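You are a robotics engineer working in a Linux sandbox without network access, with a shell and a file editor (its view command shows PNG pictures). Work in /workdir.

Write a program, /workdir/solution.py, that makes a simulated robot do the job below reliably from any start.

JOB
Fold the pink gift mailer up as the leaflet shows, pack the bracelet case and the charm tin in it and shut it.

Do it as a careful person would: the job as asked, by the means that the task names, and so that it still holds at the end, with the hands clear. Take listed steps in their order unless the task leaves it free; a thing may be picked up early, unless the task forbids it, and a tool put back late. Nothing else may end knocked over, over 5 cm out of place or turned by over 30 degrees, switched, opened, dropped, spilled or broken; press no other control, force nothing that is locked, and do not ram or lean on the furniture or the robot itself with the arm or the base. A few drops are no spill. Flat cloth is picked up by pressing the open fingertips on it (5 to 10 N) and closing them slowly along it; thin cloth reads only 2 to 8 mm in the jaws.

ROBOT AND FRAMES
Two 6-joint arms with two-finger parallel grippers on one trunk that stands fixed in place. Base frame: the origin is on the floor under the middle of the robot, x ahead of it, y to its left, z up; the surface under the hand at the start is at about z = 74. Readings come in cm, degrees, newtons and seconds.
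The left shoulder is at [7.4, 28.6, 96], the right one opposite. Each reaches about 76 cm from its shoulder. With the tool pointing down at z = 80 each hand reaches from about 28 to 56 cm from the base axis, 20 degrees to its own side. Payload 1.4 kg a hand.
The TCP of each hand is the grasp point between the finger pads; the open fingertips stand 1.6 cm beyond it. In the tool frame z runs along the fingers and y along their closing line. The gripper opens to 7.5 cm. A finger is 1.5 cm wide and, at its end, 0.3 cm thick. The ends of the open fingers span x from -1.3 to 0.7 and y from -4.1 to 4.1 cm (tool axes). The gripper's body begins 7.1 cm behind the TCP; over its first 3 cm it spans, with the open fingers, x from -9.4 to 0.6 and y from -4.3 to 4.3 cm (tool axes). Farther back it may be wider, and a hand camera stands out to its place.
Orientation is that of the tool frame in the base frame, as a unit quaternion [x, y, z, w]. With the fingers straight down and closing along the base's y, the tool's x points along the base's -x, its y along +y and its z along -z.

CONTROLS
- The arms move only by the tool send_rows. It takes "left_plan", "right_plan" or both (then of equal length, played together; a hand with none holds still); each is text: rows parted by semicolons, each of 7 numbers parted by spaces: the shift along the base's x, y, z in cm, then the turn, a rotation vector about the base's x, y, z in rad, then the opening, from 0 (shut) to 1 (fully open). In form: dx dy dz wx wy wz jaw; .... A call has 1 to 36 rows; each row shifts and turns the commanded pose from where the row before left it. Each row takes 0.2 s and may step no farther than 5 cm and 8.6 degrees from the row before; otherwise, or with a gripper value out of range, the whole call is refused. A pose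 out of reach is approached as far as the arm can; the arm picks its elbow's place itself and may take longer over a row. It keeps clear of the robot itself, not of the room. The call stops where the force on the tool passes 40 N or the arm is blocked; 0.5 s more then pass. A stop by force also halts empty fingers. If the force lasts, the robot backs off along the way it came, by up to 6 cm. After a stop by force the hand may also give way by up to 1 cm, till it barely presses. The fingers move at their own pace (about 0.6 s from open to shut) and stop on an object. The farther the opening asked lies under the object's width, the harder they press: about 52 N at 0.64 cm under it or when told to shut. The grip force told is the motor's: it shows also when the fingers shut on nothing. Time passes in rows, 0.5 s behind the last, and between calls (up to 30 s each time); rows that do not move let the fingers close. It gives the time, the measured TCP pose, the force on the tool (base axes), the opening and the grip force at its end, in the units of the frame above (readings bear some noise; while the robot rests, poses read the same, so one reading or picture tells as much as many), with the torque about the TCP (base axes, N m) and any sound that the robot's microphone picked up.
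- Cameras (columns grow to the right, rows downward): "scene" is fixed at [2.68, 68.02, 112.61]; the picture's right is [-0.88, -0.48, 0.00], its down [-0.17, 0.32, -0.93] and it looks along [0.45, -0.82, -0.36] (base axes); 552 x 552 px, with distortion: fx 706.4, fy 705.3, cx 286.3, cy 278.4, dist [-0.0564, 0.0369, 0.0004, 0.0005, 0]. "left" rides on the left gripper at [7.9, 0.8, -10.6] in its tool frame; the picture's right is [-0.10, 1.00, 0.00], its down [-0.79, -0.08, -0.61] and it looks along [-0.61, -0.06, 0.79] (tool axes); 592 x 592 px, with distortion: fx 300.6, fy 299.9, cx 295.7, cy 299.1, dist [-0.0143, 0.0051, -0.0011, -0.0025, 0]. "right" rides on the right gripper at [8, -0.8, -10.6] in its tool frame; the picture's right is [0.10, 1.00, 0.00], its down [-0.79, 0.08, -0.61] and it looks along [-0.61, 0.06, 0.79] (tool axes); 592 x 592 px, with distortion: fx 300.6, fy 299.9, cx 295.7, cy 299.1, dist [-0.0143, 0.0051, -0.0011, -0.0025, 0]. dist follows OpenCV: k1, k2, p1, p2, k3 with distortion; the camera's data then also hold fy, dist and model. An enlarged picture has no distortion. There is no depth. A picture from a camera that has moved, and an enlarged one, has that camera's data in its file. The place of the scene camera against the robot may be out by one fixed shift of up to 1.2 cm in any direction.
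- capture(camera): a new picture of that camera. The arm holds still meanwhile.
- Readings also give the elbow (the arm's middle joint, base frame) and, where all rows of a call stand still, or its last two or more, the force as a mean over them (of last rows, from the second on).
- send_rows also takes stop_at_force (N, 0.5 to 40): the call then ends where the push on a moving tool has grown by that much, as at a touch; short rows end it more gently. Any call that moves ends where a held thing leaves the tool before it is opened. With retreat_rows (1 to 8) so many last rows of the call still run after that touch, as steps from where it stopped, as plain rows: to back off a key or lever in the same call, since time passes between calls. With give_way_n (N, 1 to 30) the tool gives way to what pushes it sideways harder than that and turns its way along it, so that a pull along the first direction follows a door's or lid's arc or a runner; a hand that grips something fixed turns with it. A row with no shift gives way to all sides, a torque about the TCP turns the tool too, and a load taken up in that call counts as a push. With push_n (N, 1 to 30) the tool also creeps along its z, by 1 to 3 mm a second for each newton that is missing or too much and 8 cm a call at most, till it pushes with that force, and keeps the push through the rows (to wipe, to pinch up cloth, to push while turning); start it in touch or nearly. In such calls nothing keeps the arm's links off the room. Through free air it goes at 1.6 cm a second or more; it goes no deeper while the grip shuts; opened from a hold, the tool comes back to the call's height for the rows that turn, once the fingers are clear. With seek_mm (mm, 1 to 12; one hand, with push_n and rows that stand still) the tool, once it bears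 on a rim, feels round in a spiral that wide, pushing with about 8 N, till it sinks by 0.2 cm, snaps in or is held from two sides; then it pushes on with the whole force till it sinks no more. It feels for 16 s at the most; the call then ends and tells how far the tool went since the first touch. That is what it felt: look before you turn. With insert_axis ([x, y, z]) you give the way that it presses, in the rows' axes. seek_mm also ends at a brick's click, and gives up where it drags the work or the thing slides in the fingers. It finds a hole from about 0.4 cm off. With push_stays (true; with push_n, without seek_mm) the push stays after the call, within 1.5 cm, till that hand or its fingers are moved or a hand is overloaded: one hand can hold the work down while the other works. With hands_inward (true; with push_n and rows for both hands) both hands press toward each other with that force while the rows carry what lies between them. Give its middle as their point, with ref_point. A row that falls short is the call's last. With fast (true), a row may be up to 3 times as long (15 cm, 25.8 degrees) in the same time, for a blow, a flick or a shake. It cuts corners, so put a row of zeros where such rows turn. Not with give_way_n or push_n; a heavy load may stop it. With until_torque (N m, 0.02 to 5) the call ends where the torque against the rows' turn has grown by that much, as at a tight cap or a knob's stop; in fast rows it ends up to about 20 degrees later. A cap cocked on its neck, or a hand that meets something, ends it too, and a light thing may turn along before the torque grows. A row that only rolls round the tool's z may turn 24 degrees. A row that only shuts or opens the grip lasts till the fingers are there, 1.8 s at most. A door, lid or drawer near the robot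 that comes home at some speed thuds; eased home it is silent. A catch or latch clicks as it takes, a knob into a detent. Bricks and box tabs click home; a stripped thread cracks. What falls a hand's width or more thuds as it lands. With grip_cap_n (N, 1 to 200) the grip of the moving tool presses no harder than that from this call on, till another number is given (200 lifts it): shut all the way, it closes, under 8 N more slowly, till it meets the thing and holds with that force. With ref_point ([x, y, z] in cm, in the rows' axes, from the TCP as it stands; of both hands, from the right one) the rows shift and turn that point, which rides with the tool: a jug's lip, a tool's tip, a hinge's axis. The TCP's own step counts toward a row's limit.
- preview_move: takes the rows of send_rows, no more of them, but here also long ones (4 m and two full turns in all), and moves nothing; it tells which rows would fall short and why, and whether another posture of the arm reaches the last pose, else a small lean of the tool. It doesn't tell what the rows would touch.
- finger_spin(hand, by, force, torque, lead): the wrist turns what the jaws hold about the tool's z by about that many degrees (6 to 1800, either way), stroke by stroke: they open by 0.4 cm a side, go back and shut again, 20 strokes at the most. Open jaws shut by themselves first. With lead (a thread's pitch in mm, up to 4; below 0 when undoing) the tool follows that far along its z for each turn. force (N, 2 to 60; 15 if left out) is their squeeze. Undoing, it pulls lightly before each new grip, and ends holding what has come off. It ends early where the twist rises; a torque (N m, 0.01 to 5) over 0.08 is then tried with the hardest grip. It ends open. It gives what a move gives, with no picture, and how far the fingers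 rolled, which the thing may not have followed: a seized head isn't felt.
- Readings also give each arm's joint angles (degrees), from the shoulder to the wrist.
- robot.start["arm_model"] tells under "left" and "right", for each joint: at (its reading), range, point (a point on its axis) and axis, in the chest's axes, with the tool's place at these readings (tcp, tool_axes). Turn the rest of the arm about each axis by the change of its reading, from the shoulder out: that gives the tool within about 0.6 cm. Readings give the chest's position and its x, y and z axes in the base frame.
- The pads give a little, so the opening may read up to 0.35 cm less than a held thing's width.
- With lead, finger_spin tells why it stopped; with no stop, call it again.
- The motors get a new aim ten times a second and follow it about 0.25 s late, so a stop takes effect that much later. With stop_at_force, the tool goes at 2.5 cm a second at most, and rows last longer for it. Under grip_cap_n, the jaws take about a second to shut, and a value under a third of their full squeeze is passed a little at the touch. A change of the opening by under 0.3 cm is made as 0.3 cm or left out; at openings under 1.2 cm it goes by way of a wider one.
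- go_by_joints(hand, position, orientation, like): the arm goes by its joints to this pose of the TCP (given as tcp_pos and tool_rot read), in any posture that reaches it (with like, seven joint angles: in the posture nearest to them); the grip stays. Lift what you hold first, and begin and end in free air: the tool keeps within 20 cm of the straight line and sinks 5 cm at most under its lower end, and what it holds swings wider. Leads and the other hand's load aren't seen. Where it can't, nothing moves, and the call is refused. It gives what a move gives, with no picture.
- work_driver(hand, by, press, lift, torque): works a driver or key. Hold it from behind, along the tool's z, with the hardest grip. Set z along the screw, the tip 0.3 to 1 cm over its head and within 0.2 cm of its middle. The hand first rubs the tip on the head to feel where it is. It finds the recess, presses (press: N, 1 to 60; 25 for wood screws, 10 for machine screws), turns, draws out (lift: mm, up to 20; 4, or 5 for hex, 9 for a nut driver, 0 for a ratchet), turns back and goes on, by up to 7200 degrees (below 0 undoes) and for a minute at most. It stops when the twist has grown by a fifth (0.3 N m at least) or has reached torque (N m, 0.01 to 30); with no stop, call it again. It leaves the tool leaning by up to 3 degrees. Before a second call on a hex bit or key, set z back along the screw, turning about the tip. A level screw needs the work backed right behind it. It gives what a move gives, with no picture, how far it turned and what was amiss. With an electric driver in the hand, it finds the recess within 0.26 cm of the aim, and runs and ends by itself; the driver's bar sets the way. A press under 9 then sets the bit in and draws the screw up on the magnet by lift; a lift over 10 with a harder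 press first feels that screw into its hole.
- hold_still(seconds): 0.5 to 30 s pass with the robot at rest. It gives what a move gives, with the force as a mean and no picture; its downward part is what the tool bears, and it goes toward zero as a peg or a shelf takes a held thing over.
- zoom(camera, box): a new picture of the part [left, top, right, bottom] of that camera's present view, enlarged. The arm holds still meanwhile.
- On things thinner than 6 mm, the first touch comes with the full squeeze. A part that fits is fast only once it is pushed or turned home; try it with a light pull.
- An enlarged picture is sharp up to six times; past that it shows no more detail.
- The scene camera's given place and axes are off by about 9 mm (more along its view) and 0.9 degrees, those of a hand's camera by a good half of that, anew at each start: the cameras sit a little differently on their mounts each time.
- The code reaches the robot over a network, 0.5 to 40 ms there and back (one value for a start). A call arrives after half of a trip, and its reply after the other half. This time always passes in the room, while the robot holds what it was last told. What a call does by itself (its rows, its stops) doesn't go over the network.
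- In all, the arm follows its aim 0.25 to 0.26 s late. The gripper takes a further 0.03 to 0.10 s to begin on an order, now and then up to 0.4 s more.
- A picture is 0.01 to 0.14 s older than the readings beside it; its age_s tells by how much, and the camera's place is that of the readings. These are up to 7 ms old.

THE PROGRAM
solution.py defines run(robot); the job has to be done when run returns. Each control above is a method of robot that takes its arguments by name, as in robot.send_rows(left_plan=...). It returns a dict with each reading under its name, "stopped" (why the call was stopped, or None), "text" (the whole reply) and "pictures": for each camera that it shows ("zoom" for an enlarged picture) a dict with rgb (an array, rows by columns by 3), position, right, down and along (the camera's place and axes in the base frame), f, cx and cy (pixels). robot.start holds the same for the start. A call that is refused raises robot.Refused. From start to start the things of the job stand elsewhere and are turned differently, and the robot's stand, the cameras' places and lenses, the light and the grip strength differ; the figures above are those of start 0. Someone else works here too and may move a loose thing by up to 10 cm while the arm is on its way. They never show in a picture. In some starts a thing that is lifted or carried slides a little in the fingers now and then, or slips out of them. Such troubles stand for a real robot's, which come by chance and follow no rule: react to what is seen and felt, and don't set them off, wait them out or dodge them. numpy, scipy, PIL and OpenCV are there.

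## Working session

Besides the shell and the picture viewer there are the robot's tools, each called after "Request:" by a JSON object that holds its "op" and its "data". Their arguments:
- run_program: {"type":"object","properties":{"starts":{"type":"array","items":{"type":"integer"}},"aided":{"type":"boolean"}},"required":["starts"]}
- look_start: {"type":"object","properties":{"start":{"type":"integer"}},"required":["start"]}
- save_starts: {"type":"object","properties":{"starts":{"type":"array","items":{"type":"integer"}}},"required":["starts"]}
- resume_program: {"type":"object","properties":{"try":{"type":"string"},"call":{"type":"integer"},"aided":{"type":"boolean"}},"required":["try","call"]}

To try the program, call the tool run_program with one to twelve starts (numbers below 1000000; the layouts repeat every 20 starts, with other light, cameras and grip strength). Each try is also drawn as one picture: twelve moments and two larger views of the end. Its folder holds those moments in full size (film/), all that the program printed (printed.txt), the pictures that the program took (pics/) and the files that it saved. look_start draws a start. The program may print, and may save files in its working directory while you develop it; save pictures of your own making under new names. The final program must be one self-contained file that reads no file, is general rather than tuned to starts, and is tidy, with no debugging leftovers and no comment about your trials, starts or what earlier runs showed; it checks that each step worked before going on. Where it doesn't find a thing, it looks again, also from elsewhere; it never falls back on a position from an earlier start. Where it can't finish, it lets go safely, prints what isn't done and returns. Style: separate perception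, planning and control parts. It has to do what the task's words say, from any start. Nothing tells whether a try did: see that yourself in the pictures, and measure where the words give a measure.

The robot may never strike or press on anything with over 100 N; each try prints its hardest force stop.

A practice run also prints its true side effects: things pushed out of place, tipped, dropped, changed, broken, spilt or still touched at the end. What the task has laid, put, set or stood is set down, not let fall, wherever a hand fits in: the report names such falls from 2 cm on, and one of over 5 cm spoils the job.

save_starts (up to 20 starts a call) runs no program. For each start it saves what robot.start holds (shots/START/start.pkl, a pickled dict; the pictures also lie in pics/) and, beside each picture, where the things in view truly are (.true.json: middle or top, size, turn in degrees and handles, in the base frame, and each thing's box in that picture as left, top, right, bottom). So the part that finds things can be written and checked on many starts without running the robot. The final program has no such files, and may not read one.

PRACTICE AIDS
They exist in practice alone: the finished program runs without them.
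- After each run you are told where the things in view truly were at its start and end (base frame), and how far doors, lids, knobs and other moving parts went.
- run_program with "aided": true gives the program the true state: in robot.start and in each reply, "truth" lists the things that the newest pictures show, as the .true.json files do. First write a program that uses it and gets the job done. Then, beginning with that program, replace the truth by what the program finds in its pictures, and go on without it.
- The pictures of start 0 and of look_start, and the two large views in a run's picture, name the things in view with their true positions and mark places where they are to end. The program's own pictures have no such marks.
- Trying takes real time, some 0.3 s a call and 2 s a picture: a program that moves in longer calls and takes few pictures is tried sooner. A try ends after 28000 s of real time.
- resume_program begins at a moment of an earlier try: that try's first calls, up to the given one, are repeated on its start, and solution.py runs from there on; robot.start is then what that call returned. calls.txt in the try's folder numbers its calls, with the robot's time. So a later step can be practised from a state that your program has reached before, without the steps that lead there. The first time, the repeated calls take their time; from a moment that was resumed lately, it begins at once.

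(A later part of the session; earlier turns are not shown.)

Request:
{"op": "run_program", "data": {"starts": [311,315,316,317,318,319], "aided": true}}

```text
start 311: the program ran to its end; ended at 1903 s after 1129 calls; force stops 1, the hardest at 43 N; side effects: none; picture: runs/101_start311/film.png
truly, at the start (base frame, cm): pink gift mailer middle [32.3, -1.7, 74.1], turned 168.0 degrees; bracelet case middle [36.0, -46.5, 74.9], turned 1.0 degrees; pink gift mailer inside top [32.3, -1.9, 74.3], turned 168.0 degrees; charm tin middle [25.7, 30.0, 74.8], turned -16.0 degrees; pink gift mailer front wall middle [34.4, 8.6, 74.1], turned to -0.0 degrees (shut 90.0, open 0.0); pink gift mailer wall top middle [35.1, 11.7, 74.1], turned to -0.0 degrees (shut 90.0, open 0.0); pink gift mailer inner wall middle [35.7, 14.8, 74.1], turned to -0.0 degrees (shut 90.0, open 0.0); pink gift mailer right front ear middle [23.1, 10.7, 74.1], turned to -0.0 degrees (shut 90.0, open 0.0); pink gift mailer right side middle [21.0, 0.6, 74.1], turned to -0.0 degrees (shut 90.0, open 0.0); pink gift mailer left front ear middle [45.7, 6.0, 74.1], turned to -0.0 degrees (shut 90.0, open 0.0); pink gift mailer left side middle [43.6, -4.1, 74.1], turned to -0.0 degrees (shut 90.0, open 0.0); pink gift mailer back wall middle [30.2, -12.0, 74.1], turned to -0.0 degrees (shut 90.0, open 0.0); pink gift mailer right back ear middle [19.0, -9.4, 74.1], turned to 0.0 degrees (shut 90.0, open 0.0); pink gift mailer left back ear middle [41.5, -14.1, 74.1], turned to 0.0 degrees (shut 90.0, open 0.0); pink gift mailer lid flap middle [26.2, -31.2, 74.1], turned to 0.0 degrees (shut 90.0, open 0.0); folding leaflet middle [60.1, 24.0, 87.3], turned 90.0 degrees
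truly, at the end (base frame, cm): pink gift mailer middle [38.7, 5.9, 74.1], turned -179.0 degrees; pink gift mailer wall top middle [38.6, 13.2, 79.8], turned to 93.0 degrees (shut 90.0, open 0.0); pink gift mailer front wall middle [38.6, 13.6, 77.0], turned to 89.5 degrees (shut 90.0, open 0.0); pink gift mailer inner wall middle [38.6, 12.9, 77.0], turned to 86.2 degrees (shut 90.0, open 0.0); pink gift mailer lid flap middle [38.6, 12.4, 77.3], turned to 87.1 degrees (shut 90.0, open 0.0); pink gift mailer left front ear middle [44.3, 13.4, 77.0], turned to 89.6 degrees (shut 90.0, open 0.0); mailer leaflet middle [60.0, -24.1, 87.3], turned -98.0 degrees; pink gift mailer right side middle [30.1, 5.7, 77.0], turned to 89.7 degrees (shut 90.0, open 0.0); pink gift mailer right lid wing middle [30.8, 5.3, 77.6], turned to 95.9 degrees (shut 90.0, open 0.0); pink gift mailer lid middle [38.8, 5.2, 79.8], turned to 92.7 degrees (shut 90.0, open 0.0); folding leaflet middle [60.3, 23.9, 87.3], turned 91.0 degrees; pink gift mailer right back ear middle [33.2, -1.6, 77.0], turned to 89.5 degrees (shut 90.0, open 0.0); pink gift mailer left lid wing middle [46.8, 5.7, 77.6], turned to 93.9 degrees (shut 90.0, open 0.0); pink gift mailer left side middle [47.4, 6.1, 77.0], turned to 89.7 degrees (shut 90.0, open 0.0); pink gift mailer back wall middle [38.9, -1.9, 77.0], turned to 87.8 degrees (shut 90.0, open 0.0); pink gift mailer left back ear middle [44.6, -1.3, 77.0], turned to 89.5 degrees (shut 90.0, open 0.0)
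truly, parts that move: pink gift mailer front wall turns from 90 (shut) to 0 (open) degrees: -0 at the start, -0.2 to 90.5 on the way, 89.5 at the end; pink gift mailer wall top turns from 90 (shut) to 0 (open) degrees: -0 at the start, -0 to 96.8 on the way, 93 at the end; pink gift mailer inner wall turns from 90 (shut) to 0 (open) degrees: -0 at the start, -0.4 to 110.5 on the way, 86.2 at the end; pink gift mailer right front ear turns from 90 (shut) to 0 (open) degrees: -0 at the start, -9 to 167.2 on the way, 89.6 at the end; pink gift mailer right side turns from 90 (shut) to 0 (open) degrees: -0 at the start, -0 to 139.1 on the way, 89.7 at the end; pink gift mailer left front ear turns from 90 (shut) to 0 (open) degrees: -0 at the start, -17.9 to 146 on the way, 89.6 at the end; pink gift mailer left side turns from 90 (shut) to 0 (open) degrees: -0 at the start, -0 to 142.7 on the way, 89.7 at the end; pink gift mailer back wall turns from 90 (shut) to 0 (open) degrees: -0 at the start, -1.6 to 90.5 on the way, 87.8 at the end
Could not lay out the blank: a move was cut short: stopped in row 2 (left hand): the force on the tool passed its limit at 43 N (the readings are from after the stop); the commanded pose is now the measured one.

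start 315: the program ran to its end; ended at 1390 s after 779 calls; force stops 0; side effects: none; picture: runs/101_start315/film.png
truly, at the start (base frame, cm): pink gift mailer middle [42.7, 2.5, 74.1], turned 169.0 degrees; bracelet case middle [48.2, -43.5, 74.9], turned -16.0 degrees; pink gift mailer inside top [42.7, 2.4, 74.3], turned 169.0 degrees; charm tin middle [41.7, 36.6, 74.8], turned -91.0 degrees; pink gift mailer lid middle [38.7, -17.6, 74.1], turned to 0.0 degrees (shut 90.0, open 0.0); pink gift mailer right lid wing middle [28.5, -15.9, 74.1], turned to 0.0 degrees (shut 90.0, open 0.0); pink gift mailer lid flap middle [36.9, -27.0, 74.1], turned to 0.0 degrees (shut 90.0, open 0.0); pink gift mailer right front ear middle [33.4, 14.8, 74.1], turned to -0.0 degrees (shut 90.0, open 0.0); pink gift mailer back wall middle [40.7, -7.8, 74.1], turned to -0.0 degrees (shut 90.0, open 0.0); pink gift mailer right side middle [31.4, 4.8, 74.1], turned to -0.0 degrees (shut 90.0, open 0.0); pink gift mailer right back ear middle [29.4, -5.3, 74.1], turned to 0.0 degrees (shut 90.0, open 0.0); pink gift mailer left lid wing middle [48.8, -19.9, 74.1], turned to 0.0 degrees (shut 90.0, open 0.0); pink gift mailer front wall middle [44.8, 12.9, 74.1], turned to -0.0 degrees (shut 90.0, open 0.0); pink gift mailer wall top middle [45.4, 16.0, 74.1], turned to -0.0 degrees (shut 90.0, open 0.0); pink gift mailer left back ear middle [52.0, -9.8, 74.1], turned to 0.0 degrees (shut 90.0, open 0.0); pink gift mailer inner wall middle [46.0, 19.1, 74.1], turned to -0.0 degrees (shut 90.0, open 0.0)
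truly, at the end (base frame, cm): pink gift mailer middle [39.6, 6.0, 74.1], turned 178.0 degrees; pink gift mailer inside top [39.6, 5.8, 74.3], turned 178.0 degrees; pink gift mailer wall top middle [39.8, 13.4, 79.8], turned to 92.1 degrees (shut 90.0, open 0.0); pink gift mailer front wall middle [39.8, 13.7, 77.0], turned to 89.5 degrees (shut 90.0, open 0.0); pink gift mailer inner wall middle [39.8, 13.0, 77.0], turned to 88.2 degrees (shut 90.0, open 0.0); pink gift mailer lid flap middle [39.8, 12.6, 77.3], turned to 85.9 degrees (shut 90.0, open 0.0); pink gift mailer left front ear middle [45.6, 13.2, 77.0], turned to 89.6 degrees (shut 90.0, open 0.0); pink gift mailer right side middle [30.9, 6.3, 77.0], turned to 89.5 degrees (shut 90.0, open 0.0); pink gift mailer right lid wing middle [31.5, 5.9, 77.6], turned to 93.1 degrees (shut 90.0, open 0.0); pink gift mailer lid middle [39.5, 5.3, 79.8], turned to 92.9 degrees (shut 90.0, open 0.0); pink gift mailer right back ear middle [33.6, -1.1, 77.0], turned to 89.5 degrees (shut 90.0, open 0.0); pink gift mailer left lid wing middle [47.5, 5.3, 77.6], turned to 95.1 degrees (shut 90.0, open 0.0); pink gift mailer left side middle [48.2, 5.7, 77.0], turned to 89.5 degrees (shut 90.0, open 0.0); pink gift mailer back wall middle [39.3, -1.7, 77.0], turned to 87.8 degrees (shut 90.0, open 0.0); pink gift mailer left back ear middle [45.0, -1.5, 77.0], turned to 89.5 degrees (shut 90.0, open 0.0); folding leaflet middle [70.1, 34.0, 87.3], turned 90.0 degrees
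truly, parts that move: pink gift mailer lid turns from 90 (shut) to 0 (open) degrees: 0 at the start, -0.8 to 92.9 on the way, 92.9 at the end; pink gift mailer right lid wing turns from 90 (shut) to 0 (open) degrees: 0 at the start, 0 to 156.6 on the way, 93.1 at the end; pink gift mailer lid flap turns from 90 (shut) to 0 (open) degrees: 0 at the start, 0 to 122.1 on the way, 85.9 at the end; pink gift mailer right front ear turns from 90 (shut) to 0 (open) degrees: -0 at the start, -14.3 to 162.8 on the way, 89.6 at the end; pink gift mailer back wall turns from 90 (shut) to 0 (open) degrees: -0 at the start, -1.4 to 90.5 on the way, 87.8 at the end; pink gift mailer right side turns from 90 (shut) to 0 (open) degrees: -0 at the start, -0 to 141.7 on the way, 89.5 at the end; pink gift mailer right back ear turns from 90 (shut) to 0 (open) degrees: 0 at the start, -14.3 to 167.1 on the way, 89.5 at the end; pink gift mailer left lid wing turns from 90 (shut) to 0 (open) degrees: 0 at the start, 0 to 160.8 on the way, 95.1 at the end

start 316: the program ran to its end; ended at 1462 s after 834 calls; force stops 0; side effects: none; picture: runs/101_start316/film.png
truly, at the start (base frame, cm): pink gift mailer middle [39.7, 8.4, 74.1], turned -173.0 degrees; bracelet case middle [46.2, -36.7, 74.9], turned -113.0 degrees; pink gift mailer inside top [39.7, 8.3, 74.3], turned -173.0 degrees; charm tin middle [35.6, 41.0, 74.8], turned -71.0 degrees; pink gift mailer right front ear middle [27.1, 17.3, 74.1], turned to -0.0 degrees (shut 90.0, open 0.0); pink gift mailer right side middle [28.2, 7.1, 74.1], turned to -0.0 degrees (shut 90.0, open 0.0); pink gift mailer front wall middle [38.5, 18.9, 74.1], turned to -0.0 degrees (shut 90.0, open 0.0);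 pink gift mailer wall top middle [38.1, 22.1, 74.1], turned to -0.0 degrees (shut 90.0, open 0.0); pink gift mailer inner wall middle [37.7, 25.2, 74.1], turned to -0.0 degrees (shut 90.0, open 0.0); pink gift mailer right back ear middle [29.4, -3.1, 74.1], turned to 0.0 degrees (shut 90.0, open 0.0); pink gift mailer back wall middle [40.9, -2.0, 74.1], turned to -0.0 degrees (shut 90.0, open 0.0); pink gift mailer left front ear middle [49.9, 19.9, 74.1], turned to -0.0 degrees (shut 90.0, open 0.0); pink gift mailer left side middle [51.1, 9.7, 74.1], turned to -0.0 degrees (shut 90.0, open 0.0); pink gift mailer left back ear middle [52.3, -0.5, 74.1], turned to 0.0 degrees (shut 90.0, open 0.0); pink gift mailer lid flap middle [43.1, -21.4, 74.1], turned to 0.0 degrees (shut 90.0, open 0.0); pink gift mailer right lid wing middle [31.7, -13.5, 74.1], turned to 0.0 degrees (shut 90.0, open 0.0)
truly, at the end (base frame, cm): pink gift mailer middle [39.5, 6.5, 74.1], turned 180.0 degrees; pink gift mailer wall top middle [39.6, 13.8, 79.9], turned to 87.5 degrees (shut 90.0, open 0.0); pink gift mailer front wall middle [39.6, 14.1, 77.0], turned to 89.5 degrees (shut 90.0, open 0.0); pink gift mailer inner wall middle [39.6, 13.4, 77.1], turned to 91.8 degrees (shut 90.0, open 0.0); pink gift mailer lid flap middle [39.6, 13.0, 77.3], turned to 87.0 degrees (shut 90.0, open 0.0); pink gift mailer right side middle [30.9, 6.5, 77.0], turned to 89.4 degrees (shut 90.0, open 0.0); pink gift mailer right lid wing middle [31.5, 6.1, 77.6], turned to 94.8 degrees (shut 90.0, open 0.0); pink gift mailer lid middle [39.5, 5.8, 79.8], turned to 92.8 degrees (shut 90.0, open 0.0); folding leaflet middle [65.1, 34.0, 87.3], turned 90.0 degrees; pink gift mailer left lid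 wing middle [47.5, 6.0, 77.6], turned to 95.5 degrees (shut 90.0, open 0.0); pink gift mailer left side middle [48.2, 6.4, 77.0], turned to 89.4 degrees (shut 90.0, open 0.0); pink gift mailer right back ear middle [33.8, -0.9, 77.0], turned to 89.6 degrees (shut 90.0, open 0.0); pink gift mailer back wall middle [39.5, -1.3, 77.0], turned to 87.8 degrees (shut 90.0, open 0.0); pink gift mailer left back ear middle [45.3, -0.9, 77.0], turned to 89.5 degrees (shut 90.0, open 0.0)
truly, parts that move: pink gift mailer right front ear turns from 90 (shut) to 0 (open) degrees: -0 at the start, -11.8 to 159.3 on the way, 89.6 at the end; pink gift mailer right side turns from 90 (shut) to 0 (open) degrees: -0 at the start, -0 to 140.4 on the way, 89.4 at the end; pink gift mailer front wall turns from 90 (shut) to 0 (open) degrees: -0 at the start, -0.2 to 90.6 on the way, 89.5 at the end; pink gift mailer wall top turns from 90 (shut) to 0 (open) degrees: -0 at the start, -0 to 88.6 on the way, 87.5 at the end; pink gift mailer inner wall turns from 90 (shut) to 0 (open) degrees: -0 at the start, -0.7 to 121.2 on the way, 91.8 at the end; pink gift mailer right back ear turns from 90 (shut) to 0 (open) degrees: 0 at the start, -11.7 to 166.7 on the way, 89.6 at the end; pink gift mailer back wall turns from 90 (shut) to 0 (open) degrees: -0 at the start, -1.5 to 90.5 on the way, 87.8 at the end; pink gift mailer left front ear turns from 90 (shut) to 0 (open) degrees: -0 at the start, -4.9 to 149.9 on the way, 89.6 at the end

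start 317: the program ran to its end; ended at 1717 s after 1003 calls; force stops 1, the hardest at 40 N; side effects: none; picture: runs/101_start317/film.png
truly, at the start (base frame, cm): pink gift mailer middle [33.8, 0.1, 74.1], turned 151.0 degrees; bracelet case middle [38.8, -32.7, 74.9], turned -11.0 degrees; pink gift mailer inside top [33.7, 0.0, 74.3], turned 151.0 degrees; charm tin middle [46.5, 37.7, 74.8], turned -3.0 degrees; pink gift mailer back wall middle [28.6, -9.1, 74.1], turned to -0.0 degrees (shut 90.0, open 0.0); pink gift mailer inner wall middle [42.1, 14.8, 74.1], turned to -0.0 degrees (shut 90.0, open 0.0); pink gift mailer left back ear middle [38.8, -14.5, 74.1], turned to 0.0 degrees (shut 90.0, open 0.0); pink gift mailer wall top middle [40.5, 12.1, 74.1], turned to -0.0 degrees (shut 90.0, open 0.0); pink gift mailer lid middle [23.7, -17.8, 74.1], turned to -0.0 degrees (shut 90.0, open 0.0); pink gift mailer right front ear middle [28.8, 14.7, 74.1], turned to -0.0 degrees (shut 90.0, open 0.0); pink gift mailer left lid wing middle [32.6, -23.1, 74.1], turned to 0.0 degrees (shut 90.0, open 0.0); pink gift mailer front wall middle [39.0, 9.3, 74.1], turned to -0.0 degrees (shut 90.0, open 0.0); pink gift mailer left side middle [43.8, -5.5, 74.1], turned to -0.0 degrees (shut 90.0, open 0.0); pink gift mailer right back ear middle [18.8, -3.2, 74.1], turned to 0.0 degrees (shut 90.0, open 0.0); pink gift mailer right lid wing middle [14.5, -13.0, 74.1], turned to 0.0 degrees (shut 90.0, open 0.0); pink gift mailer lid flap middle [19.1, -26.1, 74.1], turned to 0.0 degrees (shut 90.0, open 0.0)
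truly, at the end (base frame, cm): pink gift mailer middle [39.6, 6.4, 74.1], turned 179.0 degrees; pink gift mailer inside top [39.6, 6.2, 74.3], turned 179.0 degrees; pink gift mailer wall top middle [39.8, 13.8, 79.9], turned to 90.2 degrees (shut 90.0, open 0.0); pink gift mailer front wall middle [39.8, 14.1, 77.0], turned to 89.5 degrees (shut 90.0, open 0.0); pink gift mailer inner wall middle [39.7, 13.4, 77.0], turned to 89.0 degrees (shut 90.0, open 0.0); pink gift mailer lid flap middle [39.7, 12.9, 77.2], turned to 86.7 degrees (shut 90.0, open 0.0); pink gift mailer left front ear middle [45.5, 13.7, 77.0], turned to 89.6 degrees (shut 90.0, open 0.0); pink gift mailer right side middle [31.0, 6.5, 77.0], turned to 89.4 degrees (shut 90.0, open 0.0); pink gift mailer right lid wing middle [31.6, 6.1, 77.5], turned to 94.2 degrees (shut 90.0, open 0.0); pink gift mailer lid middle [39.6, 5.7, 79.7], turned to 93.2 degrees (shut 90.0, open 0.0); folding leaflet middle [65.1, 29.0, 87.3], turned 90.0 degrees; pink gift mailer left lid wing middle [47.6, 5.9, 77.5], turned to 95.1 degrees (shut 90.0, open 0.0); pink gift mailer left side middle [48.3, 6.3, 77.0], turned to 89.4 degrees (shut 90.0, open 0.0); pink gift mailer right back ear middle [33.8, -0.9, 77.0], turned to 89.5 degrees (shut 90.0, open 0.0); pink gift mailer back wall middle [39.5, -1.4, 77.0], turned to 87.9 degrees (shut 90.0, open 0.0); mailer leaflet middle [67.4, -19.8, 87.3], turned -85.0 degrees
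truly, parts that move: pink gift mailer back wall turns from 90 (shut) to 0 (open) degrees: -0 at the start, -1.5 to 90.5 on the way, 87.9 at the end; pink gift mailer inner wall turns from 90 (shut) to 0 (open) degrees: -0 at the start, -0 to 121.4 on the way, 89 at the end; pink gift mailer left back ear turns from 90 (shut) to 0 (open) degrees: 0 at the start, -6.5 to 170.4 on the way, 90.2 at the end; pink gift mailer wall top turns from 90 (shut) to 0 (open) degrees: -0 at the start, -0 to 91.4 on the way, 90.2 at the end; pink gift mailer lid turns from 90 (shut) to 0 (open) degrees: -0 at the start, -0.5 to 93.2 on the way, 93.2 at the end; pink gift mailer right front ear turns from 90 (shut) to 0 (open) degrees: -0 at the start, -10.7 to 161.8 on the way, 89.6 at the end; pink gift mailer left lid wing turns from 90 (shut) to 0 (open) degrees: 0 at the start, -0.2 to 162.1 on the way, 95.1 at the end; pink gift mailer front wall turns from 90 (shut) to 0 (open) degrees: -0 at the start, -0.2 to 90.5 on the way, 89.5 at the end
Backing off: a move was cut short: stopped in row 7 (left hand): the force on the tool passed its limit at 40 N (the readings are from after the stop); the commanded pose is now the measured one.

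start 318: the program ran to its end; ended at 1395 s after 777 calls; force stops 0; side effects: none; picture: runs/101_start318/film.png
truly, at the start (base frame, cm): pink gift mailer middle [40.1, 6.6, 74.1], turned -159.0 degrees; bracelet case middle [49.4, -37.7, 74.9], turned -57.0 degrees; pink gift mailer inside top [40.2, 6.4, 74.3], turned -159.0 degrees; charm tin middle [45.1, 40.9, 74.8], turned 63.0 degrees; pink gift mailer inner wall middle [34.2, 22.4, 74.1], turned to -0.0 degrees (shut 90.0, open 0.0); pink gift mailer wall top middle [35.3, 19.4, 74.1], turned to -0.0 degrees (shut 90.0, open 0.0); pink gift mailer front wall middle [36.4, 16.4, 74.1], turned to -0.0 degrees (shut 90.0, open 0.0); pink gift mailer right front ear middle [25.8, 12.2, 74.1], turned to -0.0 degrees (shut 90.0, open 0.0); pink gift mailer left front ear middle [47.3, 20.2, 74.1], turned to -0.0 degrees (shut 90.0, open 0.0); pink gift mailer right side middle [29.3, 2.5, 74.1], turned to -0.0 degrees (shut 90.0, open 0.0); pink gift mailer left side middle [50.9, 10.6, 74.1], turned to -0.0 degrees (shut 90.0, open 0.0); pink gift mailer back wall middle [43.8, -3.3, 74.1], turned to -0.0 degrees (shut 90.0, open 0.0); pink gift mailer right back ear middle [33.0, -7.1, 74.1], turned to 0.0 degrees (shut 90.0, open 0.0); pink gift mailer left back ear middle [54.5, 1.0, 74.1], turned to 0.0 degrees (shut 90.0, open 0.0); pink gift mailer right lid wing middle [37.7, -16.6, 74.1], turned to 0.0 degrees (shut 90.0, open 0.0); pink gift mailer lid flap middle [50.7, -21.6, 74.1], turned to 0.0 degrees (shut 90.0, open 0.0)
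truly, at the end (base frame, cm): pink gift mailer middle [38.2, 5.6, 74.1], turned -180.0 degrees; pink gift mailer wall top middle [38.2, 13.0, 79.9], turned to 89.2 degrees (shut 90.0, open 0.0); pink gift mailer front wall middle [38.2, 13.3, 77.0], turned to 89.5 degrees (shut 90.0, open 0.0); pink gift mailer inner wall middle [38.2, 12.6, 77.0], turned to 90.1 degrees (shut 90.0, open 0.0); pink gift mailer lid flap middle [38.2, 12.1, 77.4], turned to 87.4 degrees (shut 90.0, open 0.0); pink gift mailer right side middle [29.5, 5.6, 77.0], turned to 89.3 degrees (shut 90.0, open 0.0); pink gift mailer right lid wing middle [30.1, 5.2, 77.6], turned to 93.0 degrees (shut 90.0, open 0.0); pink gift mailer lid middle [38.2, 4.9, 79.8], turned to 92.5 degrees (shut 90.0, open 0.0); pink gift mailer right back ear middle [32.5, -1.8, 77.0], turned to 89.5 degrees (shut 90.0, open 0.0); pink gift mailer left lid wing middle [46.3, 5.2, 77.6], turned to 94.1 degrees (shut 90.0, open 0.0); pink gift mailer left side middle [46.9, 5.6, 77.0], turned to 89.3 degrees (shut 90.0, open 0.0); pink gift mailer back wall middle [38.2, -2.2, 77.0], turned to 87.8 degrees (shut 90.0, open 0.0); pink gift mailer left back ear middle [44.0, -1.7, 77.0], turned to 89.5 degrees (shut 90.0, open 0.0); folding leaflet middle [70.1, 39.0, 87.3], turned 90.0 degrees
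truly, parts that move: pink gift mailer inner wall turns from 90 (shut) to 0 (open) degrees: -0 at the start, -0.4 to 121.1 on the way, 90.1 at the end; pink gift mailer wall top turns from 90 (shut) to 0 (open) degrees: -0 at the start, -0 to 91.2 on the way, 89.2 at the end; pink gift mailer front wall turns from 90 (shut) to 0 (open) degrees: -0 at the start, -0.2 to 90.5 on the way, 89.5 at the end; pink gift mailer right front ear turns from 90 (shut) to 0 (open) degrees: -0 at the start, -13.2 to 167.1 on the way, 89.6 at the end; pink gift mailer left front ear turns from 90 (shut) to 0 (open) degrees: -0 at the start, -8 to 152.4 on the way, 89.6 at the end; pink gift mailer right side turns from 90 (shut) to 0 (open) degrees: -0 at the start, -0 to 141.1 on the way, 89.3 at the end; pink gift mailer left side turns from 90 (shut) to 0 (open) degrees: -0 at the start, -0 to 138.6 on the way, 89.3 at the end; pink gift mailer back wall turns from 90 (shut) to 0 (open) degrees: -0 at the start, -1.1 to 90.5 on the way, 87.8 at the end

start 319: the program ran to its end; ended at 1450 s after 812 calls; force stops 0; side effects: none; picture: runs/101_start319/film.png
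truly, at the start (base frame, cm): pink gift mailer middle [47.6, 19.2, 74.1], turned -166.0 degrees; bracelet case middle [48.6, -23.4, 74.9], turned -150.0 degrees; pink gift mailer inside top [47.6, 19.1, 74.3], turned -166.0 degrees; charm tin middle [52.7, 47.3, 74.8], turned 142.0 degrees; pink gift mailer inner wall middle [43.5, 35.6, 74.1], turned to -0.0 degrees (shut 90.0, open 0.0); pink gift mailer right front ear middle [33.9, 26.4, 74.1], turned to -0.0 degrees (shut 90.0, open 0.0); pink gift mailer wall top middle [44.3, 32.5, 74.1], turned to -0.0 degrees (shut 90.0, open 0.0); pink gift mailer front wall middle [45.0, 29.4, 74.1], turned to -0.0 degrees (shut 90.0, open 0.0); pink gift mailer right lid wing middle [42.5, -3.5, 74.1], turned to 0.0 degrees (shut 90.0, open 0.0); pink gift mailer lid flap middle [54.8, -10.0, 74.1], turned to 0.0 degrees (shut 90.0, open 0.0)
truly, at the end (base frame, cm): pink gift mailer middle [40.3, 5.7, 74.1], turned -180.0 degrees; pink gift mailer inside top [40.3, 5.5, 74.3], turned -180.0 degrees; pink gift mailer wall top middle [40.3, 13.0, 79.8], turned to 91.2 degrees (shut 90.0, open 0.0); pink gift mailer front wall middle [40.3, 13.4, 77.0], turned to 89.5 degrees (shut 90.0, open 0.0); pink gift mailer inner wall middle [40.3, 12.7, 77.0], turned to 88.8 degrees (shut 90.0, open 0.0); pink gift mailer lid flap middle [40.3, 12.2, 77.3], turned to 86.4 degrees (shut 90.0, open 0.0); pink gift mailer right side middle [31.6, 5.6, 77.0], turned to 89.4 degrees (shut 90.0, open 0.0); pink gift mailer right lid wing middle [32.2, 5.2, 77.6], turned to 91.6 degrees (shut 90.0, open 0.0); pink gift mailer lid middle [40.3, 5.0, 79.8], turned to 92.7 degrees (shut 90.0, open 0.0); pink gift mailer right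 back ear middle [34.6, -1.7, 77.0], turned to 89.5 degrees (shut 90.0, open 0.0); pink gift mailer back wall middle [40.4, -2.1, 77.0], turned to 87.9 degrees (shut 90.0, open 0.0); pink gift mailer left lid wing middle [48.4, 5.3, 77.6], turned to 94.3 degrees (shut 90.0, open 0.0); pink gift mailer left side middle [49.0, 5.7, 77.0], turned to 89.4 degrees (shut 90.0, open 0.0); pink gift mailer left back ear middle [46.1, -1.6, 77.0], turned to 89.5 degrees (shut 90.0, open 0.0)
truly, parts that move: pink gift mailer inner wall turns from 90 (shut) to 0 (open) degrees: -0 at the start, -0.3 to 122.6 on the way, 88.8 at the end; pink gift mailer right front ear turns from 90 (shut) to 0 (open) degrees: -0 at the start, -12.6 to 165.4 on the way, 89.6 at the end; pink gift mailer wall top turns from 90 (shut) to 0 (open) degrees: -0 at the start, -0 to 91.6 on the way, 91.2 at the end; pink gift mailer front wall turns from 90 (shut) to 0 (open) degrees: -0 at the start, -0.2 to 90.6 on the way, 89.5 at the end; pink gift mailer right lid wing turns from 90 (shut) to 0 (open) degrees: 0 at the start, 0 to 154.9 on the way, 91.6 at the end; pink gift mailer lid flap turns from 90 (shut) to 0 (open) degrees: 0 at the start, 0 to 111.7 on the way, 86.4 at the end; pink gift mailer right side turns from 90 (shut) to 0 (open) degrees: -0 at the start, -0 to 140.8 on the way, 89.4 at the end; pink gift mailer left front ear turns from 90 (shut) to 0 (open) degrees: -0 at the start, -6.4 to 155 on the way, 89.6 at the end
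```

```bash
cd /workdir; ls; wc -l src/*.py; grep -B8 -A6 STOP runs/101_start311/log.txt | cut -c1-260 | head -60
```

```text
dev
pics
runs
shots
solution.py
src
start0
    24 src/a_head.py
   203 src/b_geometry.py
   618 src/c_perception.py
   295 src/d_control.py
   623 src/e_planning.py
   247 src/f_packing.py
   260 src/g_job.py
  2270 total
  #65 slide_thing:86  l[-12.5 30.9 0.3] lag[-0.3 0.1 0.4] F[-1. -2. 22.] | 
  #66 slide_thing:86  l[-12.5 30.7 0.3] lag[-0.2 -0. -0.2] F[-3. -0. 1.] | 
  #67 slide_thing:86  l[-12.5 30.7 0.3] lag[-0.3 -0. 0.1] F[-1. -2. 23.] | 
  #68 slide_thing:86  l[-12.5 30.7 0.3] lag[-0.2 -0. -0.2] F[2. -0. 4.] | 
  #69 slide_thing:86  l[-12.6 30.7 0.3] lag[-0.3 -0. 0.1] F[0. -2. 16.] | 
  #70 slide_thing:86  l[-12.5 30.7 0.3] lag[-0.2 -0. -0.1] F[0. -1. 9.] | 
  #71 slide_thing:86  l[-12.5 30.7 0.3] lag[-0.2 -0. 0. ] F[3. -3. 13.] | 
  #72 slide_thing:89  l[-13. 31.1 0.1] lag[-0.1 -2.9 -0.2] F[3. -18. 35.] | 
  STOP 73 stopped in row 2 (left hand): the force on the tool passed its limit at 43 N (the readings [0.0, -1.8, 22.0] [0.1, -0.3, -0.5]
  #73 slide_thing:89  l[-12.6 31. 0.4] lag[0. -0. -0.] F[0. -2. 22.] | 
TROUBLE #73 a move was cut short: stopped in row 2 (left hand): the force on the tool passed its limit at 43 N (the readin work:247 > set_out:76 > bring_side:41 > bring_mailer:36 > clear_way:111 > slide_thing:89 > press_along:293 > move:214 > play:207
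  #74 back_off:153  l[-12.6 30.9 0.4] lag[0. -0. -0.] F[1. -2. 22.] | 
  #75 back_off:154  l[-12.8 31.7 3.9] lag[-0.1 0.1 -0.5] F[-1. -2. -4.] | 
STEP #75 find the mailer again  t=105 [ 31.7  -1.8 -11.7]
  #76 rise:117  l[-12.6 31.7 5.8] lag[0. 0.1 -0.4] F[-1. -1. -2.] | 
```

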